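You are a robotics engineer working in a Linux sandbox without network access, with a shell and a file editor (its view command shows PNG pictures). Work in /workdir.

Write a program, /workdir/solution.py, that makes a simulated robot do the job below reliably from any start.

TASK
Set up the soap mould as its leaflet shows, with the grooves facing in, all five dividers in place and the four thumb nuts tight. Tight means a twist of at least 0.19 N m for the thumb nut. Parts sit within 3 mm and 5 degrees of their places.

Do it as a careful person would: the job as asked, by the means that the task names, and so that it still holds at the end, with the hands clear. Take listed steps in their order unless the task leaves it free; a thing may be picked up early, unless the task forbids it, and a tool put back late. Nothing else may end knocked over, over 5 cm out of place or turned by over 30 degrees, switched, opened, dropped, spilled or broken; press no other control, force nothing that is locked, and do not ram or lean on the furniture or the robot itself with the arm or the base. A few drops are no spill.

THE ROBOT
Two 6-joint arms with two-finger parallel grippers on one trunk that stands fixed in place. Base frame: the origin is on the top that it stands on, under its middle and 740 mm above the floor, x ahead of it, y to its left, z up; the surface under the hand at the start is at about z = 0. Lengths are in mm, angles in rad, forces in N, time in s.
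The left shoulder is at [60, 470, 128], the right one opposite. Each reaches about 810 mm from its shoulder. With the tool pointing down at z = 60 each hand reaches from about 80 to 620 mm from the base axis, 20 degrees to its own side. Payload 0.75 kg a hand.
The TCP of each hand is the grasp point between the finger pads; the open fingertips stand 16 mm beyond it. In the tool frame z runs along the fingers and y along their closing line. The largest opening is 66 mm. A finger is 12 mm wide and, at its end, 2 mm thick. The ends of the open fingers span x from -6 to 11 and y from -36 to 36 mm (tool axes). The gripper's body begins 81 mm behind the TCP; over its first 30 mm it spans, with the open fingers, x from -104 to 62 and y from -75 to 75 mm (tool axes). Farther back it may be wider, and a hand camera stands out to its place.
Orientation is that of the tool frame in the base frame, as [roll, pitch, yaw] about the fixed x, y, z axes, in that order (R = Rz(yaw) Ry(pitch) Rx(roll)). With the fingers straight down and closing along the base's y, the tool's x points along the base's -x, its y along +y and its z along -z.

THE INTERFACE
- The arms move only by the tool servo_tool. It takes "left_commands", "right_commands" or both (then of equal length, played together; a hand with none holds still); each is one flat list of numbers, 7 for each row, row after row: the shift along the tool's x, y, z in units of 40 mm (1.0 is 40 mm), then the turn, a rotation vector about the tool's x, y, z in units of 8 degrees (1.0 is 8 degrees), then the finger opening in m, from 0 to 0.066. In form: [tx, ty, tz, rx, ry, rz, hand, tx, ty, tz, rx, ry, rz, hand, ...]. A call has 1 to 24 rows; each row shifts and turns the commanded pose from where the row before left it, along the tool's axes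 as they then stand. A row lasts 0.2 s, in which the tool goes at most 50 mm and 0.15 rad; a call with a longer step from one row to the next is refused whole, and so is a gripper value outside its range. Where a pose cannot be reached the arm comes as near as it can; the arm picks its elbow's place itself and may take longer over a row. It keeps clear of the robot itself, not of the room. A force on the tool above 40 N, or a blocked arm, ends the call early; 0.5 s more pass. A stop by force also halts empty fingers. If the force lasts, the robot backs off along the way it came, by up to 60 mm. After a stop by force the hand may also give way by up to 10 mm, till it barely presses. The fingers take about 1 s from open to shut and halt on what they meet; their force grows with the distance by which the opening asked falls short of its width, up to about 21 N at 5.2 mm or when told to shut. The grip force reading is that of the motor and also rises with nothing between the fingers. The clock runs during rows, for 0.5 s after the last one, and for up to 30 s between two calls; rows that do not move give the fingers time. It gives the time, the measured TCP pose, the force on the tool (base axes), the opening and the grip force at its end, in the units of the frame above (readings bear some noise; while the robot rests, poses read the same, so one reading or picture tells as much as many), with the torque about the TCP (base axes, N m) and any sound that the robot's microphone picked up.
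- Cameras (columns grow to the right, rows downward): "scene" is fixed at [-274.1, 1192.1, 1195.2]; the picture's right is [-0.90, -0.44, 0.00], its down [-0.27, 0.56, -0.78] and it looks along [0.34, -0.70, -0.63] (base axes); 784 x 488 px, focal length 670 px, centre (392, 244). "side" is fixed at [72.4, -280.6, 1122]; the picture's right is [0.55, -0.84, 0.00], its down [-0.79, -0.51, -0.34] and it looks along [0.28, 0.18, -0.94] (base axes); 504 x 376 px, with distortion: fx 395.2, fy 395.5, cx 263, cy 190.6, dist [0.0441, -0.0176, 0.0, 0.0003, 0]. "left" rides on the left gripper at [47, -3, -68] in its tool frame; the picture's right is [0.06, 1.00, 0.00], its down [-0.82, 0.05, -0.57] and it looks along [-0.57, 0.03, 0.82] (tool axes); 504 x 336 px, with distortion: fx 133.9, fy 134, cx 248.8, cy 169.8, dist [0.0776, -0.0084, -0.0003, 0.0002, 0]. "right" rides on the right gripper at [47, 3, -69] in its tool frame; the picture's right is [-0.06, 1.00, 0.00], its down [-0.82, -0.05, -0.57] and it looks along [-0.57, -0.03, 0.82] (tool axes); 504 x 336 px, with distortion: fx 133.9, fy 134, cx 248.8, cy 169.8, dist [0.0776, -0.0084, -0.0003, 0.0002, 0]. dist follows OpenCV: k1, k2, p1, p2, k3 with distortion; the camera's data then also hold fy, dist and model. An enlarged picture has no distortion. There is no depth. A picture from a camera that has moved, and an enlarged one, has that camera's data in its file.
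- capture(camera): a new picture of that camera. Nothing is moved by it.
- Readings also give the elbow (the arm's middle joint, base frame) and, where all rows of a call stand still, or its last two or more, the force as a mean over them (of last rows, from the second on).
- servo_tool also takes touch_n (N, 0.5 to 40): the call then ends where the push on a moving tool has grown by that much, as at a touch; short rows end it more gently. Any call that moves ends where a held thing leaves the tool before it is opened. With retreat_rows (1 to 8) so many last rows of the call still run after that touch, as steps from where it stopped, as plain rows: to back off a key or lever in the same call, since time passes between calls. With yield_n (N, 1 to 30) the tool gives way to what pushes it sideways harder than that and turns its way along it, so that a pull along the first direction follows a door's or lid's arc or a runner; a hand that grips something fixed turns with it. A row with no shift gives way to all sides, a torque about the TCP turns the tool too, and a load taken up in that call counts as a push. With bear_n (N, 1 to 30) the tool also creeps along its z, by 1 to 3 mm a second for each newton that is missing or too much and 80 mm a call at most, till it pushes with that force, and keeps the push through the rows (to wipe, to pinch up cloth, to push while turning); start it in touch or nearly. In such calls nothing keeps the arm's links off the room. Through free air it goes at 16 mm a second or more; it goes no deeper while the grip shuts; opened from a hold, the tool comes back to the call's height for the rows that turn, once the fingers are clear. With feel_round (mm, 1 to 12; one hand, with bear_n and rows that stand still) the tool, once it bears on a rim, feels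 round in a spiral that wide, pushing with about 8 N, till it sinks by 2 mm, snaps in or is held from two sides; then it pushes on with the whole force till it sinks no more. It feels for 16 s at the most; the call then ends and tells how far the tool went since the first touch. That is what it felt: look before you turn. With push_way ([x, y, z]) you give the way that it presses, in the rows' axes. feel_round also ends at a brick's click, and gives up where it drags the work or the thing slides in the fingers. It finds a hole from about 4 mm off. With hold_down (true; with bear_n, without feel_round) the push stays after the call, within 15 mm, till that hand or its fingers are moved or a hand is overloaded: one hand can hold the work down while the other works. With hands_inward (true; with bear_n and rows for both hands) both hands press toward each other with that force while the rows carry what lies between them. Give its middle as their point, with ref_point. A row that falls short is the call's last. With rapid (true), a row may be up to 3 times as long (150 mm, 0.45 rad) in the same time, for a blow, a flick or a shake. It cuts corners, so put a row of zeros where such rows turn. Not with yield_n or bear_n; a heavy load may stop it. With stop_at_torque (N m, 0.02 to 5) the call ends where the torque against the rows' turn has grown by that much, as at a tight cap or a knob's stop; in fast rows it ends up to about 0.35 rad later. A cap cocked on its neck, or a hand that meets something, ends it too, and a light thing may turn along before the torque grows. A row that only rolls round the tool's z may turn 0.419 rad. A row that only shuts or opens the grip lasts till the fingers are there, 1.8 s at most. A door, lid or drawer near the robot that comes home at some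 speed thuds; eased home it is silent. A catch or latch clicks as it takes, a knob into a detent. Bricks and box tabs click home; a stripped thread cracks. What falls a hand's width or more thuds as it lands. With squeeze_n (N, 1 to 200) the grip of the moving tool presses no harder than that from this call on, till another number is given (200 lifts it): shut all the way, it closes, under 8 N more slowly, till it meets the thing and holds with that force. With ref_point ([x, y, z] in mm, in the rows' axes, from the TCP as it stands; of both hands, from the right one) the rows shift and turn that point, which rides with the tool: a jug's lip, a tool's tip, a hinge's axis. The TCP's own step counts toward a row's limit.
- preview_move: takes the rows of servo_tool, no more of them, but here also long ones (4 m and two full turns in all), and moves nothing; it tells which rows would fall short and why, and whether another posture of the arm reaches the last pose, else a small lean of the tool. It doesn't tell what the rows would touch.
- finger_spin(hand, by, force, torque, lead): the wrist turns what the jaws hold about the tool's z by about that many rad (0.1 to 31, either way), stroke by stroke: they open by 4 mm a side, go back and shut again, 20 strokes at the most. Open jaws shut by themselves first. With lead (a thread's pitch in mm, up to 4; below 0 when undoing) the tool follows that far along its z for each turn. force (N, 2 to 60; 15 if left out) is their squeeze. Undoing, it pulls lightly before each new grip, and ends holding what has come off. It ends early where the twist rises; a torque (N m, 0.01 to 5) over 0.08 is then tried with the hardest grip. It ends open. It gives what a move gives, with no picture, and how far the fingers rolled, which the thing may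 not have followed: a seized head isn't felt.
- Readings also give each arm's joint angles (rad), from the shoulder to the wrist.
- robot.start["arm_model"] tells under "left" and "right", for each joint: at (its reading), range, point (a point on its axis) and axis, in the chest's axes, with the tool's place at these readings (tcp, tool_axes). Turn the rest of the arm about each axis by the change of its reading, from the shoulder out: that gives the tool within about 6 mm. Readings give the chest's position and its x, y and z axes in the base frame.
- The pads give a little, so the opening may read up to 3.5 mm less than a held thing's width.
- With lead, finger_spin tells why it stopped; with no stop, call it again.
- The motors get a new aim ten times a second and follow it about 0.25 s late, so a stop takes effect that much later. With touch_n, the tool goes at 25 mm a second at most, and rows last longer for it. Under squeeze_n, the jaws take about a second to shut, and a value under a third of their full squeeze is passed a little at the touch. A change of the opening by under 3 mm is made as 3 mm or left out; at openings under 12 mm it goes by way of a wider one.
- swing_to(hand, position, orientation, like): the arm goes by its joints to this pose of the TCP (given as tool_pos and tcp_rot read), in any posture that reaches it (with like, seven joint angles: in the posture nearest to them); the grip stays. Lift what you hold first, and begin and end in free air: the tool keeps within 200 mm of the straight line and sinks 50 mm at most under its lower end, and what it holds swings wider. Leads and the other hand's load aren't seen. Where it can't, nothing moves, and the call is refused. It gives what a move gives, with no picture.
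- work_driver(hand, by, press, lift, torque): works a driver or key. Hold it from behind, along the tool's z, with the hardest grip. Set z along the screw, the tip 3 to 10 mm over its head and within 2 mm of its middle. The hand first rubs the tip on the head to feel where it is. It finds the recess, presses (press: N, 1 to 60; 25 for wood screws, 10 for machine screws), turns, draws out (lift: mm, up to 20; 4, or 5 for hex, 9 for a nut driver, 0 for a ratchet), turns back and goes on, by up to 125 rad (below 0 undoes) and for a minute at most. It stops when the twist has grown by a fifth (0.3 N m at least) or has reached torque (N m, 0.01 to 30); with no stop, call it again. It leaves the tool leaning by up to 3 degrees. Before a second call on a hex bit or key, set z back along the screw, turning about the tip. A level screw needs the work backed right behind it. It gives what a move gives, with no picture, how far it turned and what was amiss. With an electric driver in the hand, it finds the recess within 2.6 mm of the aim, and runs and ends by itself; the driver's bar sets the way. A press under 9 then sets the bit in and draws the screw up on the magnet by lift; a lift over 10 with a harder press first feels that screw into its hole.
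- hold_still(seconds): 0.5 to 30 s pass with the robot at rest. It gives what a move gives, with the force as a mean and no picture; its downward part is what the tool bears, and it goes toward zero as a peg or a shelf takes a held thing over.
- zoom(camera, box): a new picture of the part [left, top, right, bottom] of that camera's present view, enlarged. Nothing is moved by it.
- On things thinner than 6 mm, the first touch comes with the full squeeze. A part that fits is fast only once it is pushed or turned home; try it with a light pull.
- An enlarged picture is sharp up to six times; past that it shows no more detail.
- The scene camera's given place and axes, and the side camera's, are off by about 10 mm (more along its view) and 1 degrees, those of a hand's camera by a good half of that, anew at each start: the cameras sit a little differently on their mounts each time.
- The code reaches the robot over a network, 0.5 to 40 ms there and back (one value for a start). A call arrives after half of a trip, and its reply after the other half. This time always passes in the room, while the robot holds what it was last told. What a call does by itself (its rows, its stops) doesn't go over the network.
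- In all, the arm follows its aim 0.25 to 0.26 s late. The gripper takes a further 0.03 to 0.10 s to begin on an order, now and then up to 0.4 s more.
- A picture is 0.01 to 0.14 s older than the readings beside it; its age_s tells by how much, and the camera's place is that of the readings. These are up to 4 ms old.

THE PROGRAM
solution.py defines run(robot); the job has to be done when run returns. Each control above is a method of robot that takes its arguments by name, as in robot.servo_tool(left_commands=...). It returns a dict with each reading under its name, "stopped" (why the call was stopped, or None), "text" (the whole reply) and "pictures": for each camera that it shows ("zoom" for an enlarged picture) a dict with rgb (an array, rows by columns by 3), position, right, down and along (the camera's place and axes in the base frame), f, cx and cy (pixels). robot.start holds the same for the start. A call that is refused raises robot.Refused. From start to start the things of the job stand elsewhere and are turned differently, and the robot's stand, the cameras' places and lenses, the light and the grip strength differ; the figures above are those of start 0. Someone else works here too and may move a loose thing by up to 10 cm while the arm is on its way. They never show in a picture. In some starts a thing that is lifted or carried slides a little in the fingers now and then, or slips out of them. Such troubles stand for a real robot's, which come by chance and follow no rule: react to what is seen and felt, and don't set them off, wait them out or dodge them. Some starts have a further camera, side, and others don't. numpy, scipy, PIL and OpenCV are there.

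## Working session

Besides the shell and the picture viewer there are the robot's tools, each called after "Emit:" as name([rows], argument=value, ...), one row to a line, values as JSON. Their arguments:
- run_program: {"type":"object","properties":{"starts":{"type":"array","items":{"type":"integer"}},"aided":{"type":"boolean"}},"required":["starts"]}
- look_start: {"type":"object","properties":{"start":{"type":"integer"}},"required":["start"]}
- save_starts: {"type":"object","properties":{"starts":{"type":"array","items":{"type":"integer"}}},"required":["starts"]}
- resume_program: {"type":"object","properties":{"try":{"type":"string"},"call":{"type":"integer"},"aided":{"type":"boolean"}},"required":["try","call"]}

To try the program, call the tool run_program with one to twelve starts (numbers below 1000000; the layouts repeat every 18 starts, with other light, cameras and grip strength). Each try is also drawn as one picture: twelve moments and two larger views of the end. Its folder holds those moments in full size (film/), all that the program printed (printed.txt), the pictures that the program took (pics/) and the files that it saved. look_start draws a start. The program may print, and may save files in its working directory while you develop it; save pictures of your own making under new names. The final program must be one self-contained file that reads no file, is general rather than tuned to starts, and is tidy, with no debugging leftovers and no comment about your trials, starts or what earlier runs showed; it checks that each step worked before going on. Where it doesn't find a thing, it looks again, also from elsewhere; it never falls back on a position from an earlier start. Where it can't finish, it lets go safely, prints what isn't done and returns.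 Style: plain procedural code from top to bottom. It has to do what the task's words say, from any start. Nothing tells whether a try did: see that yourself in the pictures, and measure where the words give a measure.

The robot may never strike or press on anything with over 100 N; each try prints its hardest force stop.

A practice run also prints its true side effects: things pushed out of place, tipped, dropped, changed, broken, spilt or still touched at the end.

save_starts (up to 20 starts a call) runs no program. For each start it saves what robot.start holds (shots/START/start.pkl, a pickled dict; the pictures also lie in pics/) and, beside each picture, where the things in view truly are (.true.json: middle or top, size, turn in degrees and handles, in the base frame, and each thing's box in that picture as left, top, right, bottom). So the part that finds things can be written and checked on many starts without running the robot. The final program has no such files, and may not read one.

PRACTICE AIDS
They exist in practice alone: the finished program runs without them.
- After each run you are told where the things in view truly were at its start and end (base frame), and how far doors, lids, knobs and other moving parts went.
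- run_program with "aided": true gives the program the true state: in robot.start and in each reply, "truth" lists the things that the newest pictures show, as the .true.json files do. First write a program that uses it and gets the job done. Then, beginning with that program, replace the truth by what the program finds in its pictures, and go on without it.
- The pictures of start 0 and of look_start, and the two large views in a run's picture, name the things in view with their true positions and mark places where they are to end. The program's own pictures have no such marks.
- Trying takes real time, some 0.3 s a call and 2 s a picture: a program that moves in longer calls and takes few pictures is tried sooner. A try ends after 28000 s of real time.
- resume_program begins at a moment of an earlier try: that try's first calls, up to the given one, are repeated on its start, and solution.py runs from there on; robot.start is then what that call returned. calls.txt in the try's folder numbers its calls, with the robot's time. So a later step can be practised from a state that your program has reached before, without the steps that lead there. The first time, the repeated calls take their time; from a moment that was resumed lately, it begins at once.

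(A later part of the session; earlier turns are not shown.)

```bash
cd /workdir; cat src/e_look.py src/f_find.py
```

```text
# ---------------------------------------------------------------- looking

def snap(camera, centre=None, times=1):
    """A view from the camera, enlarged about a point of the cell."""
    lens, back = camera.lens, inv(world(camera.frame))
    size = np.array(lens["rgb"].shape[1::-1])
    middle, half = size / 2, size / 2 / times
    if centre is not None:
        local = apply(back, centre)
        flat = local[:2] / max(local[2], 1)
        bulge = np.polyval([*lens.get("dist", (0, 0))[1::-1], 1], min(flat @ flat, 4))
        middle = np.clip((lens["cx"], lens["cy"]) + lens["f"] * flat * bulge, half, size - half)
    reply = cell.robot.zoom(camera=camera.name, box=[*map(float, middle - half), *map(float, middle + half)])
    balls = moved_balls(back, robot_balls(cell.arms)) * (1, 1, 1, 1 if camera.frame.parent else 1.45)
    return new_view(reply["pictures"]["zoom"], camera.frame, camera.white, balls)


def snap_across(camera, centre, width):
    """A view that shows about so many mm around a point."""
    span = camera.lens["rgb"].shape[0] / camera.lens["f"] * norm(centre - world(camera.frame)[:3, 3])
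    return snap(camera, centre, np.clip(span / width, 1, 6))


def pinned(views):
    """These views, no longer riding on the hand that took them."""
    frame = new_frame(world(views[0].frame))
    for view in views:
        view.frame = frame
    return views


def landmarks():
    """The base and the parts that are in place on it."""
    return [cell.base] + [thing for thing in cell.things if thing.place and thing.kind != "nut"]


def borne_out(things):
    """The share of these things' edges that the last fit found."""
    return sum(thing.match * thing.shown for thing in things) / max(sum(thing.shown for thing in things), 60)


def expect_base(mm):
    """The base is loose on the mat, and may have slid by about so much."""
    return believe(cell.base.frame, cell.base.frame.T, (mm, mm, 0.01), (0.002, 0.002, 0.3 * mm))


def balance_white(camera, view):
    plate = np.array([(x, y, PLATE_TOP) for x in range(-80, 81, 10) for y in range(-120, 121, 10)], float)
    uv = project(view, plate[~hidden(view, plate, [])])
    uv = uv[((uv > 1) & (uv < view.size - 2)).all(1)]
    if len(uv) > 40:
        white = np.median(sample(view.rgb, uv[None])[0], 0) * camera.white
        camera.white = white / white.mean()


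def locate_hand(arm, views, marks, tries=8):
    """Fit the hand's pose to the fixed things in its views, and learn from that."""
    slopes = expect_tool(arm)
    fit(views, marks, [arm.frame], cell.things, tries)
    good = borne_out(marks) > 0.2
    show("hand", arm, views, marks)  #D
    if good:
        learn(arm, slopes)
    else:
        arm.frame.T = arm.frame.mean
    return good


def finger_thing(arm, side):
    shape, tip = new_shape("black"), arm.width / 2
    add_line(shape, (8.5, side * (tip + 1.2), 15.4), (14.4, side * (tip + 15), -15), X, (-0.3, side, 0.6))
    add_line(shape, (-1.6, side * (tip - 0.1), 15.4), (-20.2, side * (tip + 5.1), -35), (0.4, -side, 0), -X)
    add_line(shape, (6.5, side * (tip - 0.1), 15.4), (-1.6, side * (tip - 0.1), 15.4), (0, -side, -0.2), Z)
    return Record(shapes=[shape], frame=arm.frame)


def locate_camera_on_hand(arm):
    """Find how the camera sits on the hand, from the fingers' edges at two openings."""
    mount = believe(arm.camera.frame, arm.camera.frame.T, 5, 0.6)
    for opening in (66, 26, 66):
        set_opening(arm, opening)
        view, fingers = snap(arm.camera, apply(arm.frame.T, (0, 0, 0)), 2), [finger_thing(arm, side) for side in (-1, 1)]
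        view.balls = view.balls[:0]
        fit([view], fingers, [mount], [], 40)
        print("mount", arm.name, to_vec(inv(mount.mean) @ mount.T) / np.r_[1, 1, 1, DEG, DEG, DEG], [round(f.match, 2) for f in fingers])  #D
        if min(finger.match for finger in fingers) > 0.25:
            mount.mean, mount.cov = mount.T, 2 * mount.spread
        mount.T = mount.mean


def hand_pose(x, y, z, facing, lean=0):
    """Fingers down, the camera looking toward `facing` and the fingers tipped that way by `lean` (degrees)."""
    return pose((x, y, z), turn(facing * DEG * Z) @ DOWN @ turn(-lean * DEG * Y))


def calibrate(arm):
    """Look at the base from several sides, to learn where the hand truly is."""
    side, base = np.sign(arm.shoulder[1]), landmarks()
    for k, (x, y, z, facing, lean) in enumerate([(-20, 110, 190, -90, 0), (-60, 50, 170, 0, 10), (70, 110, 170, -160, 0),
                                                 (0, 20, 180, -100, -25), (110, 120, 160, -80, 20)]):
        travel(arm, hand_pose(x, side * y, z, side * facing, lean))
        if k == 0:
            locate_camera_on_hand(arm)
        view = snap(arm.camera)
        if locate_hand(arm, [view], base, 60 if k < 2 else 16) and k == 0:
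            balance_white(arm.camera, view)


def survey(arm):
    """Views from above of the arm's half of the mat, from other places each time."""
    side, views = np.sign(arm.shoulder[1]), []
    out, along, facing = [(0, 0, 0), (40, 30, 25), (-60, -30, -25), (20, 80, 60), (-30, -70, -60)][cell.surveys % 5]
    set_opening(arm, 66)
    for x, y in ((140, 150), (150, 350), (-20, 350), (-20, 190)):
        travel(arm, hand_pose(x + out, side * (y + along), 210, side * facing))
        taken = [snap(arm.camera)] + [snap(arm.camera, apply(world(arm.camera.frame), (u, -60, 100)), 2) for u in (-80, 80)]
        locate_hand(arm, taken[:1], landmarks() + [cell.mat])
        views += pinned(taken)
    park(arm)
    return views


def overview():
    """Views of the whole mat from the fixed cameras."""
    return [snap_across(camera, np.array([70, y, 20.0]), 520) for camera in cell.cameras for y in (-330, 0, 330)]


# ---------------------------------------------------------------- finding things

CELL = 2.0                                 # mm for each pixel of a plan view
FOUND = {**dict.fromkeys(JOB, 0.22), "long wall": 0.19, "short wall": 0.19, "nut": 0.17}   # the least match of a part
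TABLE = np.array([-260, 420, -620, 620])   # the area that is searched: x from, to, y from, to


def height_map(things, area):
    """The height of these things above the table, as a plan view."""
    heights, tops = np.zeros((int((area[3] - area[2]) / CELL), int((area[1] - area[0]) / CELL)), np.float32), []
    for thing in things:
        tops += [apply(world(thing.frame), list(product(*box.T))) for box in BOXES[thing.kind]]
    for corners in sorted(tops, key=lambda corners: corners[:, 2].max()):
        outline = cv2.convexHull(((corners[:, :2] - area[::2]) / CELL).astype(np.int32))
        cv2.fillConvexPoly(heights, outline, float(corners[:, 2].max()))
    return heights


def plan_view(views, colour, area, z, blockers):
    """The area as the views show it from above at height z: that colour's share, edges by doubled angle, brightness."""
    x, y = np.meshgrid(np.arange(area[0], area[1], CELL), np.arange(area[2], area[3], CELL))
    grid = np.stack([x, y, z + 0 * x], -1)
    total = np.zeros((*x.shape, 5), np.float32)
    for view in views:
        uv = project(view, grid)
        inside = ((uv > 2) & (uv < view.size - 3)).all(-1)
        clear = inside[::4, ::4].copy()
        if clear.any():
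            clear[clear] = ~hidden(view, grid[::4, ::4][clear], blockers)
            weight = inside * cv2.resize(cv2.erode(clear.astype(np.float32), None), x.shape[::-1])
            weight /= 1 + (norm(grid - world(view.frame)[:3, 3]) / view.f / CELL) ** 2
            rgb = sample(view.rgb, uv)
            gx, gy = (cv2.Sobel(rgb, cv2.CV_32F, *d, scale=1 / 8) for d in ((1, 0), (0, 1)))
            xx, yy, xy = (gx * gx).sum(-1), (gy * gy).sum(-1), (gx * gy).sum(-1)
            scale = weight / (xx + yy + (0.015 * rgb.sum(-1) + 2) ** 2)
            total += np.stack([weight * looks_like(rgb, colour), scale * (xx - yy), scale * 2 * xy,
                               weight * rgb.mean(-1), weight], -1)
    return total[..., :4] / (total[..., 4:] + 0.1)


def peaks(score, yaws, area, count, length, width):
    """The best places (score, x, y, yaw), each blanking a strip of this size around it."""
    found, score = [], score.copy()
    for _ in range(count):
        row, column = np.unravel_index(score.argmax(), score.shape)
        found.append((score[row, column], area[0] + CELL * column, area[2] + CELL * row, yaws[row, column]))
        strip = cv2.boxPoints(((float(column), float(row)), (length / CELL, width / CELL), float(yaws[row, column])))
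        cv2.fillConvexPoly(score, strip.round().astype(np.int32), 0)
    return found


def find_discs(plan, area, count):
    """The likeliest places of a nut in a plan view: dark spots with a brighter surround."""
    light = cv2.blur(plan[..., 3], (3, 3))
    ring = [np.roll(light, (round(10 * np.sin(a)), round(10 * np.cos(a))), (0, 1)) for a in np.arange(12) * np.pi / 6]
    contrast = np.percentile(ring, 30, axis=0) / (cv2.GaussianBlur(plan[..., 3], (0, 0), 2.5) + 15)
    score = np.maximum(np.log(contrast + 1e-3), 0) * cv2.GaussianBlur(plan[..., 0], (0, 0), 2.5)
    return peaks(score, 0 * score, area, count, 30, 30)


def find_rectangles(plan, area, length, width, count, apart):
    """The likeliest places of a top face of this size in a plan view."""
    size, side = np.array(plan.shape[1::-1]), int(np.hypot(*plan.shape[:2]))
    long, wide = int(length / CELL / 2), max(round(width / CELL / 2), 1)
    best, yaws = np.zeros(plan.shape[:2], np.float32), np.zeros(plan.shape[:2])
    for yaw in np.arange(0, 180, 2.5):
        warp = cv2.getRotationMatrix2D(tuple(size / 2), yaw, 1)
        warp[:, 2] += (side - size) / 2
        colour, cos2, sin2, _ = cv2.split(cv2.warpAffine(plan, warp, (side, side)))
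        edge = cos2 * np.float32(np.cos(2 * yaw * DEG)) + sin2 * np.float32(np.sin(2 * yaw * DEG))
        sides = cv2.blur(cv2.dilate(np.maximum(-edge, 0), np.ones((3, 1))), (2 * long + 1, 1))
        ends = cv2.blur(cv2.dilate(np.maximum(edge, 0), np.ones((1, 3))), (1, 2 * wide + 1)) + 0.1
        score = cv2.blur(colour, (2 * long - 1, 2 * wide - 1)) ** 2
        score *= np.sqrt(abs(np.roll(sides, wide, 0) * np.roll(sides, -wide, 0)))
        score *= np.sqrt(np.sqrt(np.roll(ends, long, 1) * np.roll(ends, -long, 1)))
        score = cv2.warpAffine(score, warp, tuple(size), flags=cv2.WARP_INVERSE_MAP | cv2.INTER_LINEAR)
        yaws[score > best], best = yaw, np.maximum(best, score)
    return peaks(best, yaws, area, count, *apart)


def find_mould():
    """Find the base with the fixed cameras, and move everything into its frame."""
    views, area = [snap(camera) for camera in cell.cameras], (0, 700, -600, 600)
    given, trials = [camera.frame.T for camera in cell.cameras], []
    for _, x, y, yaw in find_rectangles(plan_view(views, "white", area, PLATE_TOP, []), area, 268, 190, 3, (22, 22)):
        base = new_thing("base", level(x, y, 0, yaw - 90))
        believe(base.frame, base.frame.T, (10, 10, 0.1), (0.01, 0.01, 3))
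        free = [believe(camera.frame, T, 12, 1) for camera, T in zip(cell.cameras, given)]
        fit(views, [base], free + [base.frame], [base], 60)
        trials.append((base.match, base.frame.T, [frame.T for frame in free]))
        print("mould", round(_, 2), x, y, yaw, round(base.match, 2), base.frame.T[:3, 3])  #D
    match, place, found = max(trials, key=lambda trial: trial[0])
    if match < 0.2:
        return False
    for arm in cell.arms:
        arm.root = inv(place) @ arm.root
    note_reading(cell.reading)
    cell.base, cell.mat = new_thing("base", np.eye(4)), new_thing("mat", level(72, 0, 0))
    leaflet = new_thing("leaflet", pose((339, 0, 136), turn(31 * DEG * Y) @ turn(90 * DEG * Z)))
    cell.things = [cell.base, cell.mat, leaflet]
    for camera, view, T in zip(cell.cameras, views, found):
        believe(camera.frame, inv(place) @ T, 8, 0.5)
        balance_white(camera, view)
        views.append(snap_across(camera, 50 * Z, 330))
    believe(cell.mat.frame, cell.mat.frame.T, (15, 15, 0.3), (0.01, 0.01, 2))
    believe(leaflet.frame, leaflet.frame.T, 5, 1.5)
    fit(views, cell.things, [item.frame for item in cell.cameras + cell.things[1:]], cell.things, 8, 4)
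    show("mould", None, views, cell.things)  #D
    for camera in cell.cameras:
        camera.frame.mean = camera.frame.T
    return True


def expect_part(part, mm, degrees):
    believe(part.frame, part.frame.T, mm, degrees)
    if part.kind == "nut":
        part.frame.cov[5] = part.frame.cov[:, 5] = 1e-8 * np.eye(6)[5]


def best_views(views, T, count):
    """The views that show this place in most detail."""
    def detail(view):
        uv = project(view, T[:3, 3])
        shown = (uv > 0).all() and (uv < view.size).all() and not hidden(view, T[None, :3, 3], [])[0]
        return shown * view.f / norm(T[:3, 3] - world(view.frame)[:3, 3])
    return [view for view in sorted(views, key=detail, reverse=True)[:count] if detail(view) > 0]


def try_pose(views, kind, T, mm, degrees, tries, blockers, loose=()):
    """A part fitted to the views from this pose on; the loose frames give way during the fit."""
    part = new_thing(kind, T)
    expect_part(part, mm, degrees)
    fit(best_views(views, T, 7), [part], [part.frame, *loose], blockers + [part], tries)
    for frame in loose:
        frame.T = frame.mean
    part.match *= ramp(part.shown, 15, 40)
    return part


def grooves_right(views, kind, T, blockers):
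    """The pose of a wall, turned so that its grooves are on the side where the views show them."""
    top, vote = HALF[kind][2], 0
    spots = [((8, z), Y) for z in np.linspace(5 - top, top - 5, 4)] + [((5.5, top), Z), ((5.5, -top), -Z)] * 2
    grooves = LONG_GROOVES if kind == "long wall" else SHORT_GROOVES
    for view, side in product(best_views(views, T, 7), (1, -1)):
        S = T @ level(0, 0, 0, 90 - 90 * side)
        eye = apply(inv(S), world(view.frame)[:3, 3])
        rows = [[(g + x, *at) for x in (0, -9, 9)] for g in grooves for at, face in spots if unit(eye - (g, *at)) @ face > 0.3]
        if rows:
            points = apply(S, rows)
            uv = project(view, points)
            clear = ((uv > 1) & (uv < view.size - 2)).all(-1) & ~hidden(view, points.reshape(-1, 3), blockers).reshape(-1, 3)
            rgb = sample(view.rgb, uv)[clear.all(1)]
            contrast = norm(rgb[:, :1] - rgb[:, 1:]).min(1) / (norm(rgb).max(1) + 10)
            vote += side * (np.minimum(contrast, 0.4) - 0.12).sum()
    print("      grooves", round(vote, 2))  #D
    return T if vote >= 0 else T @ level(0, 0, 0, 180)


def best_nut_turn(views, nut, loose=()):
    """The fit, from among all ways that a nut can lie, that explains the most edges."""
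    leans = [(0, 0), (0, 180), *product(range(0, 360, 45), (45, 90, 135))]
    poses = [nut.frame.T] + [level(*nut.frame.T[:3, 3], yaw) @ pose(R=turn(lean * DEG * Y)) for yaw, lean in leans]
    for mm, degrees in ((3.5, 14), (1.5, 6)):
        trials = [try_pose(views, "nut", T, mm, degrees, 8, others(nut), loose) for T in poses]
        trials.sort(key=lambda trial: (0.12 - trial.match) * trial.shown)
        poses = [trial.frame.T for trial in trials[:10]]
    rival = [t for t in trials if t.frame.T[:3, 2] @ poses[0][:3, 2] < 0.9][:1]  #D
    print("      nut turns", [(round(tilt(t.frame.T) / DEG), round(float(t.match), 2), round((t.match - 0.12) * t.shown)) for t in trials[:1] + rival])  #D
    return trials[0]


def best_turn(views, part):
    """The best fit among the ways that the part could be turned in its place; one that stands is seldom overturned."""
    if part.kind == "nut":
        return best_nut_turn(views, part)
    T, blockers = part.frame.T, others(part)
    turns, flipped = [T], T @ pose(R=turn(np.pi * X))
    if "wall" in part.kind:
        turns = [grooves_right(views, part.kind, P, blockers) for P in (T, flipped)]
    elif "divider" in part.kind and tilt(T) > 0.5:
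        turns.append(flipped)
    trials = [try_pose(views, part.kind, P, 2.5, 2, 6, blockers) for P in turns]
    trials[0].match += 0.07 * (abs(T[2, 2]) > 0.9)
    print("      turns", [round(float(t.match), 2) for t in trials])  #D
    best = max(trials, key=lambda trial: trial.match)
    return try_pose(views, part.kind, best.frame.T, 1.5, 1, 4, blockers)


def likely_poses(views, kind, area, ground, lying, count):
    """Poses at which the plan view hints at a part of this kind, standing or lying on the ground."""
    rest = pose(R=turn(lying * 90 * DEG * X))
    length, width, height = abs(rest[:3, :3] @ HALF[kind]) * 2
    top = {"lid": 16, "nut": 11}.get(kind, height)
    plan = plan_view(views, SHAPES[kind][0].colour, area, ground + top, cell.things)
    if kind == "nut":
        found = find_discs(plan * (ground < 95)[..., None], area, count)
    else:
        found = find_rectangles(plan, area, length - 20 * (kind == "long wall"), width, count, (length, 22))
    return [level(x, y, ground[int((y - area[2]) / CELL), int((x - area[0]) / CELL)] + height / 2, yaw) @ rest
            for score, x, y, yaw in found if score > found[0][0] / 6]


def stands_free(part):
    """Whether the part keeps out of the things that are already known."""
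    core = np.c_[apply(part.frame.T, BULK[part.kind][:, :3] * 0.8), np.zeros(len(BULK[part.kind]))]
    spine = np.c_[apply(part.frame.T, np.linspace(-X, X, 21) * (HALF[part.kind][0] - 10)), np.zeros(21)]
    return clearance(core, cell.things) > -2.5 and clearance(spine, [t for t in cell.things if t.kind == part.kind]) > 1


def loose_parts(kinds):
    return [thing for thing in cell.things if thing.kind in kinds and not thing.place]


def missing(kind):
    return len(JOB[kind]) - sum(thing.kind == kind for thing in cell.things)


def open_numbers(kind):
    return set(range(len(JOB[kind]))) - {thing.place.number for thing in cell.things if thing.kind == kind and thing.place}


def find_in_mould(views, kind):
    """Add the missing parts of this kind that sit in their places, or on the ledges above them."""
    for number in open_numbers(kind) if missing(kind) else ():
        goal = cell.base.frame.T @ JOB[kind][number]
        trials = [try_pose(views, kind, shifted(goal, height * Z), (1.5, 1.5, 3), 2, 8, cell.things) for height in [0] + LEDGES[kind]]
        part = max(trials, key=lambda trial: trial.match)
        print("  in mould", kind, number, [round(t.match, 2) for t in trials], (part.frame.T[:3, 3] - goal[:3, 3]).round(1))  #D
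        if missing(kind) and part.match > FOUND[kind] + 0.05 and stands_free(part):
            cell.things.append(best_turn(views, part))


def find_parts(views, area):
    """Add the missing parts that these views show to the known things."""
    for lying, propped in ((0, 0), (1, 0), (1, 1), (0, 1)):
        for kind in ("lid", "long divider", "short divider", "bar", "long wall", "short wall", "nut"):
            if not missing(kind) or (lying and kind in ("lid", "nut")):
                continue
            ground = height_map([thing for thing in cell.things if propped or thing.kind in ("mat", "base")], area)
            ground = cv2.morphologyEx(ground, cv2.MORPH_OPEN, np.ones((5, 5)))
            if kind == "lid" or (propped and kind != "nut"):
                ground = cv2.dilate(ground, np.ones((41, 41)))
            degrees = (15, 15, 3) if lying or propped else (3, 3, 2)
            trials = [try_pose(views, kind, T, (5, 5, 6), degrees, 24, cell.things)
                      for T in likely_poses(views, kind, area, ground, lying, missing(kind) + 3)]
            for part in sorted(trials, key=lambda trial: -trial.match):
                if missing(kind) and part.match > 0.1 and (kind == "nut" or stands_free(part)):
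                    first = part.match  #D
                    part = best_turn(views, part)
                    print("  find", kind, lying, propped, part.frame.T[:3, 3].round(), round(first, 2), round(part.match, 2), part.shown)  #D
                    if part.match > FOUND[kind] and stands_free(part):
                        cell.things.append(part)


def look_around(kind=None):
    """Find where the base and all loose parts now are; those of this kind may be in the mould."""
    for arm in cell.arms:
        park(arm)
    views = overview()
    if cell.surveys:
        cameras = [believe(camera.frame, camera.frame.mean, 1, 0.07) for camera in cell.cameras]
        fit(views, landmarks() + [cell.mat], [expect_base(6)] + cameras, cell.things, 40)
    for arm in cell.arms:
        views += survey(arm)
    cell.surveys += 1
    for part in loose_parts(JOB):
        trial = try_pose(views, part.kind, part.frame.T, 1.5, 1.5, 4, others(part))
        if trial.match < FOUND[part.kind] or gap(trial.frame.T, part.frame.T)[0] > 4:
            print("  gone", part.kind, part.frame.T[:3, 3], trial.match)  #D
            cell.things = others(part)
    if kind:
        find_in_mould(views, kind)
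    find_parts(views, TABLE)
    compare()  #D
```

```bash
cd /workdir; cat src/g_plan.py src/i_main.py
```

```text
# ---------------------------------------------------------------- planning
# A part gets to its goal in legs. Each leg is one arm with one grip, and ends at the goal,
# on a free spot where the part can stand, or in the air where the other hand takes it.

HOVER = 45


def new_grip(T, width, cost, final):
    return Record(T=T @ pose(-PAD), width=width, cost=cost, final=final)


def slab_grips(kind, offsets, depth):
    grips = []
    for side_up, x, facing, lean in product((0, 90, 180, 270), offsets, (0, 180), range(-48, 49, 8)):
        wide, deep = HALF[kind][1:] if side_up % 180 == 0 else HALF[kind][:0:-1]
        z = max(deep - depth, 4 - deep + 5 * abs(np.sin(lean * DEG)))
        T = pose(R=turn(side_up * DEG * X)) @ hand_pose(x, 0, z, facing, lean)
        grips.append(new_grip(T, 2 * wide, (lean / 50) ** 2 + (x / 40) ** 2, side_up == 0))
    return grips


GRIPS = {"long wall": slab_grips("long wall", (-27, -14, 14, 27), 12),
         "short wall": slab_grips("short wall", (-38, -9, 0, 9, 38), 12),
         "long divider": slab_grips("long divider", (-30, -14, 14, 30), 8),
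         "short divider": slab_grips("short divider", (-40, -8, 0, 8, 40), 7),
         "bar": slab_grips("bar", (-25, 0, 25), 7),
         "lid": [new_grip(hand_pose(0, 0, 15, facing, lean), 28.6, (lean / 25) ** 2, True)
                 for facing, lean in product(range(0, 360, 15), range(-32, 33, 8))],
         "nut": [new_grip(hand_pose(0, 0, 1.5 - 2 * (lean == 0), facing, lean) @ pose((lean == 0) * X), 25.2,
                          abs(lean) / 150, lean == 0) for facing, lean in product(range(0, 360, 15), range(-180, 180, 12))]}


def new_place(T, use, cost, number=None):
    return Record(frame=new_frame(T, cell.base.frame if use == "goal" else None), use=use, cost=cost, number=number)


def free_spots(part):
    """Places where the part could stand clear of everything else."""
    heights, margin = height_map(others(part), TABLE), np.ones((13, 13), np.uint8)
    firm = height_map([thing for thing in others(part) if thing.kind in ("mat", "base", "lid")], TABLE)
    free = (cv2.dilate(heights, margin) - cv2.erode(firm, margin) < 0.5) & (heights < LID_TOP + 4)
    rests = [(np.eye(4), 3)] + [(pose(R=turn(lean * DEG * Y)), 5) for lean in (90, 180) if part.kind == "nut"]
    spots = []
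    for (rest, cost), x, y, yaw in product(rests, range(-140, 200, 35), range(-175, 246, 35), range(0, 360, 45)):
        points = apply(level(x, y, 0, yaw) @ rest, BULK[part.kind][:, :3])
        column, row = ((points[:, :2] - TABLE[::2]) / CELL).astype(int).T
        if (points[:, :2] > (-165, -195)).all() and free[row, column].all() and np.ptp(heights[row, column]) < 0.5:
            T = level(x, y, heights[row[0], column[0]] - points[:, 2].min(), yaw) @ rest
            spots.append(new_place(T, "rest", cost + np.hypot(x, y) / 400))
    return sorted(spots, key=lambda spot: norm(spot.frame.T[:2, 3]))[:120 * len(rests) + 120]


def meeting_points():
    middle = sum(shoulder_of(arm) for arm in cell.arms) / 2
    return [new_place(level(-40, middle[1], 150, yaw) @ pose(R=turn(side_up * DEG * X)), "air", 7)
            for yaw, side_up in product(range(0, 360, 45), range(0, 360, 45))]


def open_goals(kind):
    """The places that are still empty. Where a rod is at the end of the reach, its nut goes on leaning a little."""
    goals = []
    for number in open_numbers(kind):
        T = JOB[kind][number]
        if kind == "nut":
            wrist = T[:3, 3] + (HAND + 35) * Z
            home = min((apply(inv(cell.base.frame.T), shoulder_of(arm)) - wrist for arm in cell.arms), key=norm)
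            T = turned(T, np.clip((norm(home) - 595) / HAND, 0, 0.08) * unit(np.cross(Z, home)), T[:3, 3])
        spins = {"nut": range(0, 360, 30), "long wall": [0], "short wall": [0]}.get(kind, (0, 180))
        goals += [new_place(T @ level(0, 0, 0, spin), "goal", 0, number) for spin in spins]
    return goals


def way_is_clear(part, place):
    """Whether no other loose part lies in this place or above it."""
    spine = apply(world(place.frame), np.linspace(-X, X, 21) * HALF[part.kind][0])
    balls = np.array([(x, y, z + height, 3) for x, y, z in spine for height in range(0, LEDGES[part.kind][0], 8)])
    return clearance(balls, [other for other in loose_parts(JOB) if other is not part]) > 0


def strain(arm, tools):
    """How awkward each of these tool poses is for the arm; infinite where it is out of reach."""
    span = norm(wrist_of(tools) - shoulder_of(arm))
    cost, near = np.full(span.shape, np.inf), (span < 602) & (span > 220) & (tools[..., 2, 2] < -0.55)
    if near.any():
        q = joints_for(arm, tools[near])
        slack = np.minimum(q - JOINT_LOW, JOINT_HIGH - q).min(-1)
        cost[near] = np.where(slack < 0, np.inf, ramp(slack, 0.25, 0) ** 2 + 3 * ramp(span[near], 560, 602) ** 3)
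    return cost + (1 + tools[..., 2, 2])


def leg_costs(part, grips, place):
    """For each arm and grip, the cost of having the part at this place; poses that failed before cost more."""
    tools = world(place.frame) @ np.array([grip.T for grip in grips])
    raised = tools.copy()
    raised[:, 2, 3] += {"goal": LEDGES[part.kind][0] + 8, "air": 0}.get(place.use, HOVER)
    cost = np.array([grip.cost / 4 if place.use != "goal" else grip.cost if grip.final else np.inf for grip in grips])
    for T in cell.failed:
        cost += 1.2 * ((norm(tools[:, :3, 3] - T[:3, 3]) < 12) & (tools[:, :3, 0] @ T[:3, 0] > 0.95))
    return [cost + strain(arm, np.array([tools, raised])).max(0) for arm in cell.arms]


def approach_opening(grip):
    return min(grip.width + 14, 66)


def crowding(arm, part, grip, place):
    """The cost of how near the hand comes to other things when it has the part at this place."""
    T = world(place.frame) @ grip.T
    balls = np.vstack([moved_balls(T, hand_balls(approach_opening(grip))), link_balls(arm, T)[:6]])
    if min(clearance(balls + (0, 0, height, 0), others(part)) for height in (1, 24)) < 0:
        return np.inf
    balls[:, 3] = np.minimum(1.4 * balls[:, 3], balls[:, 3] + 5)
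    least = min(clearance(balls + (0, 0, height, 0), others(part)) for height in (6, 24))
    return 2 * ramp(least, 6, 0) ** 2 + 8 * ramp(least, 1, -3)


def hands_apart(giver, taker):
    return ball_gap(*(moved_balls(grip.T, hand_balls(approach_opening(grip))) for grip in (giver, taker))) > 14


def plan_legs(part, holder=None):
    """The cost of bringing the part to an open goal, and the cheapest legs (arm, grip, place).

    A part that an arm holds already begins with that arm and the grip that it has.
    """
    grips = ([holder.grip] if holder else []) + GRIPS[part.kind]
    places = [new_place(world(part.frame), "start", np.inf)]
    places += [goal for goal in open_goals(part.kind) if way_is_clear(part, goal)]
    if "divider" not in part.kind:
        places += free_spots(part)
    if part.kind not in ("lid", "nut"):
        places += meeting_points()
    use, toll = np.array([place.use for place in places]), np.array([place.cost for place in places])
    cost, checked = np.stack([leg_costs(part, grips, place) for place in places], -1), set()
    if holder:
        first = int(holder is cell.arms[1])
        cost[:, :, 0], cost[first, 0, 0], checked = np.inf, 0, {(first, 0, 0)}
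    for _ in range(1500):
        ahead = np.where(use == "goal", 0, np.inf) * np.ones((2, 1))
        for _ in range(4):
            leaving = cost + (ahead + toll)[:, None]
            taking = cost + leaving.min(2, keepdims=True)
            best = taking.min(1)
            ahead = np.where(use == "goal", 0, np.where(use == "air", best[::-1], best.min(0)))
        if not np.isfinite(ahead[0, 0]):
            break
        legs, steps, at, sound = [], [], 0, True
        while use[at] != "goal" and sound:
            a = 1 - a if use[at] == "air" else best[:, at].argmin()
            g = taking[a, :, at].argmin()
            if use[at] == "air" and not hands_apart(legs[-1][1], grips[g]):
                cost[a, g, at], sound = np.inf, False
            steps += [(a, g, at), (a, g, leaving[a, g].argmin())]
            at = steps[-1][2]
            legs.append((cell.arms[a], grips[g], places[at]))
        fresh = set(steps) - checked
        for a, g, p in fresh:
            cost[a, g, p] += crowding(cell.arms[a], part, grips[g], places[p])
        checked |= fresh
        if sound and not fresh:
            return ahead[0, 0], legs
    return np.inf, []


# ---------------------------------------------------------------- the job

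def get_ready(robot):
    """Find the mould, calibrate both arms against it and find the parts; tells whether the mould was found."""
    start = robot.start
    cell.robot = robot
    cell.arms = [new_arm(start, name) for name in ("left", "right")]
    cell.cameras = [new_camera(name, picture, new_frame(camera_pose(picture)))
                    for name, picture in start["pictures"].items() if name in ("scene", "side")]
    note_reading(start)
    for higher in (0, 70, 140):
        for arm in cell.arms:
            park(arm, higher)
        if find_mould():
            for arm in cell.arms:
                calibrate(arm)
                park(arm)
            look_around()
            return True
    return False


def carry_on(arm):
    """Take the part that this arm holds to the end of its leg."""
    part = arm.load
    if not check_load(arm) and arm.load:
        rise(arm, 40)
        if not check_load(arm) and arm.load:
            put_aside(arm)
    if not arm.load:
        return
    cost, legs = plan_legs(part, arm)
    print("CARRY", part.kind, round(cost, 1), *map(desc, legs))  #D
    if not legs:
        put_aside(arm)
    elif legs[0][2].use == "air":
        hand_over(arm, legs[0][2], legs[1][1])
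    elif legs[0][2].use == "rest":
        set_down(arm, legs[0][2])
    else:
        insert(arm, legs[0][2])


def look_again(kind):
    """Look around, and count the parts of this kind that turn out to sit in their places."""
    look_around(kind)
    for part in loose_parts([kind]):
        for place in open_goals(kind):
            if not part.place and sits_in(part, place):
                count_as_placed(part, place, nearest_arm(part.frame.T[:3, 3]))


def fetch(kind):
    """Pick up the loose part of this kind that is easiest to place; without one, look again."""
    for nut in loose_parts([kind]) if kind == "nut" else ():
        if not nut.examined:
            return examine(nut)
    plans = [(*plan_legs(part), part) for part in loose_parts([kind])]
    cost, legs, part = min(plans, key=lambda plan: plan[0], default=(np.inf, [], None))
    if legs:
        print("PLAN", kind, part.frame.T[:3, 3], round(cost, 1), *map(desc, legs))  #D
        take(legs[0][0], part, legs[0][1])
    else:
        look_again(kind)


def do_step(kind):
    """Place all parts of one kind, looking around again whenever one is lost; tells whether they are in place."""
    surveys = cell.surveys
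    for _ in range(14 + 12 * len(JOB[kind])):
        if not open_numbers(kind) or cell.surveys > surveys + 8:
            break
        known, holders = len(cell.things), [arm for arm in cell.arms if arm.load]
        if holders:
            carry_on(holders[0])
        else:
            fetch(kind)
        if len(cell.things) < known and not any(arm.load for arm in cell.arms):
            look_again(kind)
        checkpoint(kind)  #D
    return not open_numbers(kind)


def placed_nuts():
    return [thing for thing in cell.things if thing.kind == "nut" and thing.place]


def set_up_mould():
    for kind in JOB:
        if not do_step(kind) and kind != "nut":
            return
    for round_number in range(3):
        for nut in placed_nuts():
            if round_number == 0 or nut.twist <= TIGHT:
                go_over(nut)
        if missing("nut"):
            look_again("nut")
            do_step("nut")


def finish():
    """Let go of what is still held, take the hands clear and tell what isn't done."""
    for arm in cell.arms:
        if arm.load:
            put_aside(arm)
        park(arm)
    undone = [f"{len(open_numbers(kind))} x {kind} not in place" for kind in JOB if open_numbers(kind)]
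    undone += [f"a nut took only {nut.twist:.2f} N m" for nut in placed_nuts() if nut.twist < 0.19]
    print("Not done: " + "; ".join(undone) if undone else "The mould is set up.")
    print("Twists of the nuts, N m:", *(f"{nut.twist:.2f}" for nut in placed_nuts()))


def run(robot):
    try:
        if get_ready(robot):
            set_up_mould()
        else:
            print("The mould's base was not found.")
    except robot.Refused as refusal:
        print("A move was refused:", refusal)
    finish()
```

```bash
cd /workdir; cat src/h_hand.py
```

```text
# ---------------------------------------------------------------- taking

def close_views(arm, part, all_round=True):
    T, reach = world(part.frame), HALF[part.kind][0]
    views = [snap(arm.camera), snap(arm.camera, T[:3, 3], 2.5)]
    if all_round and part.kind == "nut":
        views.append(snap_across(arm.camera, T[:3, 3], 50))
    elif all_round:
        ends = apply(T, [(-reach, 0, 0), (reach, 0, 0)])
        views.append(snap(arm.camera, ends[np.argmin(ends @ arm.frame.T[:3, 0])], 3))
    return views + [snap_across(camera, T[:3, 3], 2 * reach + 70) for camera in cell.cameras if all_round]


def inspect(arm, part, views, mm, degrees):
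    """Fit a part, the base and the hand to these views, widely if need be; tells whether the part was there."""
    marks, slopes, trials = [thing for thing in landmarks() if thing is not part], expect_tool(arm), []
    free = [arm.frame, part.frame, cell.base.frame] + [believe(camera.frame, camera.frame.mean, 1, 0.07) for camera in cell.cameras]
    part_seen = base_seen = True
    for tries in (16, 64):
        expect_part(part, *(np.multiply(spread, 1 if part_seen else 4) for spread in (mm, degrees)))
        expect_base(0.5 if base_seen else 3)
        fit(views, [part, cell.mat] + marks, free, cell.things, tries)
        show("inspect" + "P" * (not part_seen) + "B" * (not base_seen), arm, views, [part, cell.mat] + marks, part)  #D
        match = borne_out([part])
        trials.append((match + borne_out(marks) - 0.03 * len(trials), match, [(frame.T, frame.spread) for frame in free]))
        for frame in free:
            frame.T = frame.mean
        part_seen, base_seen = match > 0.27, borne_out(marks) > 0.25 or sum(mark.shown for mark in marks) < 300
        if part_seen and base_seen:
            break
    _, match, found = max(trials, key=lambda trial: trial[0])
    if match < (0.11 if part is arm.load and gripping(arm, arm.grip.width) else FOUND[part.kind] - 0.03):
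        return False
    for frame, (T, spread) in zip(free, found):
        frame.T, frame.spread = T, spread
    learn(arm, slopes)
    return True


def hang(part, frame):
    """Let the part ride on another frame, or on none."""
    part.frame.T, part.frame.parent = inv(world(frame)) @ world(part.frame), frame


def forget(part):
    print("   LOST", part.kind)  #D
    cell.things = others(part)
    for arm in cell.arms:
        if arm.load is part:
            arm.load = None
    return False


def avoid(T):
    """Have later plans shun a tool pose at which something failed."""
    cell.failed.append(T)
    return False


def examine(nut):
    """Look at a nut from two sides and from above, to tell which way up it lies."""
    middle, views, sides = nut.frame.T[:3, 3], [], []
    arm = nearest_arm(middle)
    park(other_arm(arm))
    set_opening(arm, 66)
    for back, height in ((120, 45), (120, 45), (0, 58)):
        tools = np.array([level(*middle, facing) @ hand_pose(-back, 0, height, 0, lean)
                          for facing in range(0, 360, 15) for lean in (0, 15, 30)])
        cost = strain(arm, tools) + sum((tools[:, :3, 1] @ side) ** 2 * back / 40 for side in sides)
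        for T in tools[np.argsort(cost)[:np.isfinite(cost).sum()]]:
            sight = np.linspace(middle, apply(T, arm.camera.frame.T[:3, 3]), 30)
            if room_at(arm, T) > 10 and clearance(np.c_[sight, np.zeros(30)], others(nut)) > 3:
                travel(arm, T)
                locate_hand(arm, [snap(arm.camera)], landmarks() + [cell.mat])
                views += pinned([snap_across(arm.camera, middle, 70)])
                sides.append(T[:3, 1])
                break
    found = best_nut_turn(views, nut, [believe(view.frame, view.frame.T, 0.8, 0.02) for view in views])
    nut.frame.T, nut.examined = found.frame.T, True
    show("examine", None, views, [found])  #D
    print("   EXAMINED", len(views), true_of(nut))  #D
    if found.match < FOUND["nut"] - 0.03:
        forget(nut)


def gripping(arm, width):
    return max(width - 4.5, 0.8) < arm.width < width + 2.5


def close_on(arm, part, grip):
    """Shut the fingers; tells whether they hold something of the right width."""
    set_opening(arm, 0)
    print("   closed", arm.width, cell.reading[arm.name + "_finger_force"])  #D
    if not gripping(arm, grip.width):
        set_opening(arm, approach_opening(grip))
        return False
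    hang(part, arm.frame)
    held = part.frame.T
    if part.kind not in ("nut", "lid"):
        held = turned(held, swing(held[:3, :3] @ grip.T[:3, 1], Y), PAD)
    part.frame.T = shifted(held, -apply(held, apply(grip.T, PAD))[1] * Y)
    arm.load, arm.grip = part, Record(**vars(grip))
    return True


def check_load(arm):
    """Look at how the part sits in the fingers; tells whether it was seen there."""
    part = arm.load
    if arm.width < 0.8:
        return forget(part)
    seen = inspect(arm, part, close_views(arm, part), (2.5, 0.6, 2.5), (1.5, 3, 1.2))
    arm.grip.T = inv(part.frame.T)
    return seen


def close_in(arm, part, grip, way):
    """Come to the grip from this side, with a last look on the way; tells whether the part is still there."""
    arm.opening = approach_opening(grip)
    before = world(part.frame)
    move(arm, shifted(before @ grip.T, 26 * way), 5)
    if not inspect(arm, part, close_views(arm, part, False), 1, 0.5) or gap(before, world(part.frame))[0] > 3.5:
        return False
    target = world(part.frame) @ grip.T
    arrived = all(move(arm, shifted(target, back * way), 5) for back in (14, 0))
    print("   at grip", (to_vec(inv(target) @ arm.frame.T) / U).round(1), true_of(part))  #D
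    return arrived


def take(arm, part, grip):
    """Pick the part up from where it rests, unless it turns out to lie otherwise than planned for."""
    before = world(part.frame)
    park(other_arm(arm))
    set_opening(arm, 66)
    if not travel(arm, shifted(before @ grip.T, HOVER * Z)):
        return avoid(before @ grip.T)
    views = close_views(arm, part)
    if not inspect(arm, part, views, 2.5, 1.5):
        return forget(part)
    checked = part if part.examined else best_turn(views, part)
    if gap(checked.frame.T, part.frame.T)[1] > 0.15:
        part.frame.T = checked.frame.T
    distance, angle = gap(before, part.frame.T)
    if distance > 8 or angle > 0.3:
        print("   CHANGED", distance, angle, true_of(part))  #D
        part.examined = False
        return False
    held = close_in(arm, part, grip, Z) and close_on(arm, part, grip)
    rise(arm, HOVER)
    if not held:
        avoid(before @ grip.T)
        return forget(part)
    return True


def hand_over(giver, place, grip):
    """Hold the part out at this place, and take it there with the other hand."""
    part, taker = giver.load, other_arm(giver)
    park(taker)
    if not travel(giver, tool_for(giver, place, 0)):
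        return avoid(tool_for(giver, place, 0))
    if not check_load(giver):
        return False
    set_opening(taker, 66)
    target = world(part.frame) @ grip.T
    taken = (travel(taker, target @ pose(-60 * Z)) and inspect(taker, part, close_views(taker, part), 2, 1)
             and close_in(taker, part, grip, -target[:3, 2]) and close_on(taker, part, grip))
    if taken:
        giver.load = None
        set_opening(giver, approach_opening(giver.grip))
    else:
        avoid(world(place.frame) @ grip.T)
    free = giver if taken else taker
    move(free, free.frame.T @ pose(-70 * Z), 6)
    park(free)
    return taken


# ---------------------------------------------------------------- placing

def misfit(part, place, height=0):
    """How far the part's ends are from where they would be so high above the place: sideways and upward."""
    ends = np.array([(0, 0, -8), (0, 0, 0)] if part.kind == "nut" else [(-1, 0, 0), (1, 0, 0)] * HALF[part.kind])
    if part.kind == "lid":
        ends = ends / 2
    off = apply(world(part.frame), ends) - apply(world(place.frame), ends)
    return norm(off[:, :2]).max(), off[:, 2].max() - height


def height_over(part, place):
    return world(part.frame)[2, 3] - world(place.frame)[2, 3]


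def tool_for(arm, place, height):
    """The tool's pose that puts the held part so high above the place."""
    return shifted(world(place.frame), height * Z) @ inv(arm.load.frame.T)


def line_up(arm, place, height, within):
    """Bring the held part down to this height above the place by looking and correcting; tells whether it got there."""
    if not travel(arm, tool_for(arm, place, height + 14)):
        return arm.width > 0.8 and avoid(tool_for(arm, place, 0))
    for _ in range(4):
        grip = arm.grip.T
        if not check_load(arm) or gap(grip, arm.grip.T)[1] > 0.15:
            return False
        if height_over(arm.load, place) < height + 6:
            sideways, upward = misfit(arm.load, place, height)
            print("   line up", round(sideways, 2), round(upward, 2), true_of(arm.load))  #D
            if sideways < within:
                break
            move(arm, tool_for(arm, place, height + 12), 5)
        for above in (6, 0):
            move(arm, tool_for(arm, place, height + above), 3)
    return misfit(arm.load, place)[0] < within + 4 or avoid(tool_for(arm, place, 0))


def lower(arm, place, height, step, circling=0):
    """Take the held part straight to this height above the place, circling by the wrist so that it slips past edges."""
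    start, path = height_over(arm.load, place), []
    for k, z in enumerate(np.linspace(start, height, int(abs(start - height) / step) + 2)[1:]):
        P = tool_for(arm, place, z)
        sway = P[:3, :2] @ (np.cos(1.25 * k), np.sin(1.25 * k)) / HAND + P[:3, 2] * np.sin(0.77 * k) / 250
        path.append(turned(P, circling * sway, wrist_of(P)))
    drive(arm, path + [tool_for(arm, place, height)])
    print("      lower", round(height, 1), (world(arm.load.frame)[:3, 3] - world(place.frame)[:3, 3] - height * Z).round(1), cell.reading[arm.name + "_wrist_force"])  #D


def pass_ledge(arm, place, ledge):
    """Work the held part down past a ledge, and whatever catches it above that; tells whether both its ends went by."""
    catch = ledge
    for circling in (1.2, 2, 2.8, 2):
        if abs(height_over(arm.load, place) - catch - 3) > 3 or circling > 1.2:
            lower(arm, place, catch + 3, 2.5, 0.5)
        lower(arm, place, catch - 6, 0.3, circling)
        if not check_load(arm):
            return False
        print("   ledge", ledge, catch, circling, np.round(misfit(arm.load, place, ledge), 1))  #D
        upper_end, middle = misfit(arm.load, place)[1], height_over(arm.load, place)
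        if upper_end < ledge - 2.5:
            return True
        catch = middle if middle > max(ledge + 5, catch - 2.5) else ledge
    return False


def let_go(arm):
    part, arm.load = arm.load, None
    part.examined = False
    hang(part, None)
    set_opening(arm, approach_opening(arm.grip))


def seat(arm, place):
    """Set the held part home; the lid, which nothing guides, is then slid to the middle."""
    lower(arm, place, THREAD * (arm.load.kind == "nut") - 2, 1.5, 0.8)
    for _ in range(4 * (arm.load.kind == "lid")):
        if not check_load(arm) or misfit(arm.load, place)[0] < 1:
            break
        nudge(arm, tool_for(arm, place, 0))


def sits_in(part, place):
    """Whether the part is down in this place; there, rods and grooves hold all but the lid to it."""
    sideways, upward = misfit(part, place)
    print("   left", round(sideways, 1), round(upward, 1), true_of(part)) if sideways < 20 else 0  #D
    return (sideways < (2.3 if part.kind == "lid" else 6) and upward < {"bar": 8, "nut": 10}.get(part.kind, 3.5)
            and tilt(world(part.frame)) < 0.25)


def count_as_placed(part, place, arm):
    hang(part, cell.base.frame)
    if part.kind != "nut":
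        off = np.clip(part.frame.T[:3, 3] - place.frame.T[:3, 3], -1.5, 1.5) * (0.6, 0.6, 0)
        part.frame.T = shifted(place.frame.T, off)
    part.place, part.arm, part.twist = place, arm, 0


def check_placed(arm, part, place):
    """Look from up to two heights whether a part that was let go sits where it should."""
    for height in (HOVER, 30):
        rise(arm, height)
        seen = inspect(arm, part, close_views(arm, part), 1.5, 1)
        if seen and sits_in(part, place):
            return count_as_placed(part, place, arm)
    forget(part)


def insert(arm, place):
    """Put the held part into its place in the mould."""
    part, ledges = arm.load, LEDGES[arm.load.kind]
    park(other_arm(arm))
    if not (line_up(arm, place, ledges[0] + 4, 1.3) and all(pass_ledge(arm, place, ledge) for ledge in ledges)):
        if arm.load and height_over(part, place) < ledges[0] + 10 and misfit(part, place)[0] < 20:
            avoid(tool_for(arm, place, 0))
            lower(arm, place, ledges[0] + 14, 2, 1)
        return
    seat(arm, place)
    if not arm.load:
        return
    let_go(arm)
    if part.kind == "nut":
        count_as_placed(part, place, arm)
        screw_down(part, [SNUG])
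    else:
        check_placed(arm, part, place)


def set_down(arm, place):
    """Stand the held part on a free spot, to take it anew."""
    park(other_arm(arm))
    if line_up(arm, place, 8, 4):
        lower(arm, place, -1.5, 2)
        let_go(arm)
        rise(arm, HOVER)


def put_aside(arm):
    """Lower what the hand holds, as it hangs, onto the mat where there is most room, and let go."""
    part, T = arm.load, arm.frame.T
    lowest = apply(world(part.frame), BULK[part.kind][:, :3])[:, 2].min()
    spots = [pose((x, y, T[2, 3] - lowest + MAT_TOP), T[:3, :3]) for x in range(-60, 200, 40) for y in range(-380, 381, 40)]
    spots = [P for P in spots if np.isfinite(strain(arm, P[None])[0])] or [T]
    for spot in sorted(spots, key=lambda P: gap(P, T)[0] / 200 - min(room_at(arm, shifted(P, 20 * Z)), 19))[:3]:
        if travel(arm, shifted(spot, 25 * Z)):
            break
    move(arm, spot, 3)
    let_go(arm)
    rise(arm, HOVER)
    forget(part)


# ---------------------------------------------------------------- the nuts

TIGHT = 0.21    # N m; the 0.19 that is asked for, and a margin for the reading's noise
SNUG = 0.12     # N m; a nut that takes this much is down on its bar
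STROKE = 2.7    # how far the wrist turns to either side


def twist(arm):
    """The torque with which the wrist turns the hand clockwise, its own friction included."""
    return -np.dot(cell.reading[arm.name + "_moment"], read_pose(cell.reading, arm.name)[:3, 2])


def nut_grip(nut, offset):
    """The tool's pose along a nut's rod, turned as it is now, with the nut so far along the pads."""
    tool = nut.arm.frame.T
    R = turn(swing(tool[:3, 2], -world(nut.place.frame)[:3, 2])) @ tool[:3, :3]
    return pose(world(nut.frame)[:3, 3], R) @ pose((-offset, 0, -15))


def face_nut(nut, offset):
    """Set the open fingers evenly round a nut on its rod; tells whether the nut is there."""
    arm = nut.arm
    nut.frame.T = level(*nut.place.frame.T[:2, 3], nut.frame.T[2, 3])
    if not inspect(arm, nut, close_views(arm, nut, False), (0.3, 0.3, 1.5), 0.5):
        return False
    T = nut_grip(nut, offset)
    for k in range(5):
        off = apply(inv(T), arm.frame.T[:3, 3])
        if k < 3 and (abs(off[2]) > 2.5 or norm(off[:2]) > 4):
            move(arm, T, 3)
        elif norm(off[:2]) > 0.7:
            nudge(arm, T)
    print("   nut", round(height_over(nut, nut.place), 1), "in hand", apply(inv(arm.frame.T), world(nut.frame)[:3, 3]).round(1), true_of(nut))  #D
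    return True


def tighten(nut):
    """Turn a nut on in small steps till the fingers slip on it, and note the twist that it took."""
    arm, idle, twists = nut.arm, [], []
    for _ in range(4):
        roll(arm, 0.03, 0.4)
        idle.append(twist(arm))
    set_opening(arm, 0)
    while len(twists) < 14 and sum(value > 0.15 for value in twists) < 4 and gripping(arm, 25.2):
        roll(arm, 0.035, 0.4)
        twists.append(twist(arm) - np.mean(idle))
    set_opening(arm, 39)
    nut.twist = np.mean(sorted(twists + [0] * 3)[-3:])
    print("   TWIST", round(nut.twist, 3), np.round(idle, 2), np.round(twists, 2), arm.frame.T[:3, 3])  #D


def screw_down(nut, aims):
    """Run a nut down its rod in long strokes, the last ones slow, and tighten it till it meets one aim after another.

    The open fingers start round the nut.
    """
    arm, seated = nut.arm, nut.twist > SNUG
    for _ in range(14):
        if not seated or arm.q[5] > STROKE - 0.7:
            roll(arm, -STROKE - arm.q[5], 0.4)
        if not face_nut(nut, 3 if seated else 0.5):
            break
        if seated:
            tighten(nut)
            seated = nut.twist > SNUG
            if nut.twist > aims[0]:
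                break
            aims = aims[1:] or aims
        else:
            set_opening(arm, 0)
            near = height_over(nut, nut.place) < 2.2
            seated = not roll(arm, 2 * STROKE, 0.12 if near else 0.3, stop_at_torque=0.15 if near else 0.25)
            set_opening(arm, 39)
    rise(arm, HOVER)
    if not inspect(arm, nut, close_views(arm, nut), (0.3, 0.3, 1.5), 0.5):
        forget(nut)
    elif height_over(nut, nut.place) > 2.5:
        nut.twist = 0


def go_over(nut):
    """Come back to a nut that is on its rod, and tighten it."""
    arm = nut.arm
    park(other_arm(arm))
    set_opening(arm, 39)
    tools = np.array([world(nut.place.frame) @ hand_pose(0, 0, 15, facing) for facing in range(0, 360, 20)])
    T = shifted(tools[np.argmin(abs(joints_for(arm, tools)[:, 5]))], height_over(nut, nut.place) * Z)
    travel(arm, shifted(T, 24 * Z))
    if inspect(arm, nut, close_views(arm, nut), (0.3, 0.3, 1.5), 0.5):
        for height in (12, 0):
            move(arm, shifted(nut_grip(nut, 3), height * Z), 4)
        screw_down(nut, [TIGHT + 0.06, TIGHT + 0.04, TIGHT + 0.02, TIGHT])
    else:
        forget(nut)
```

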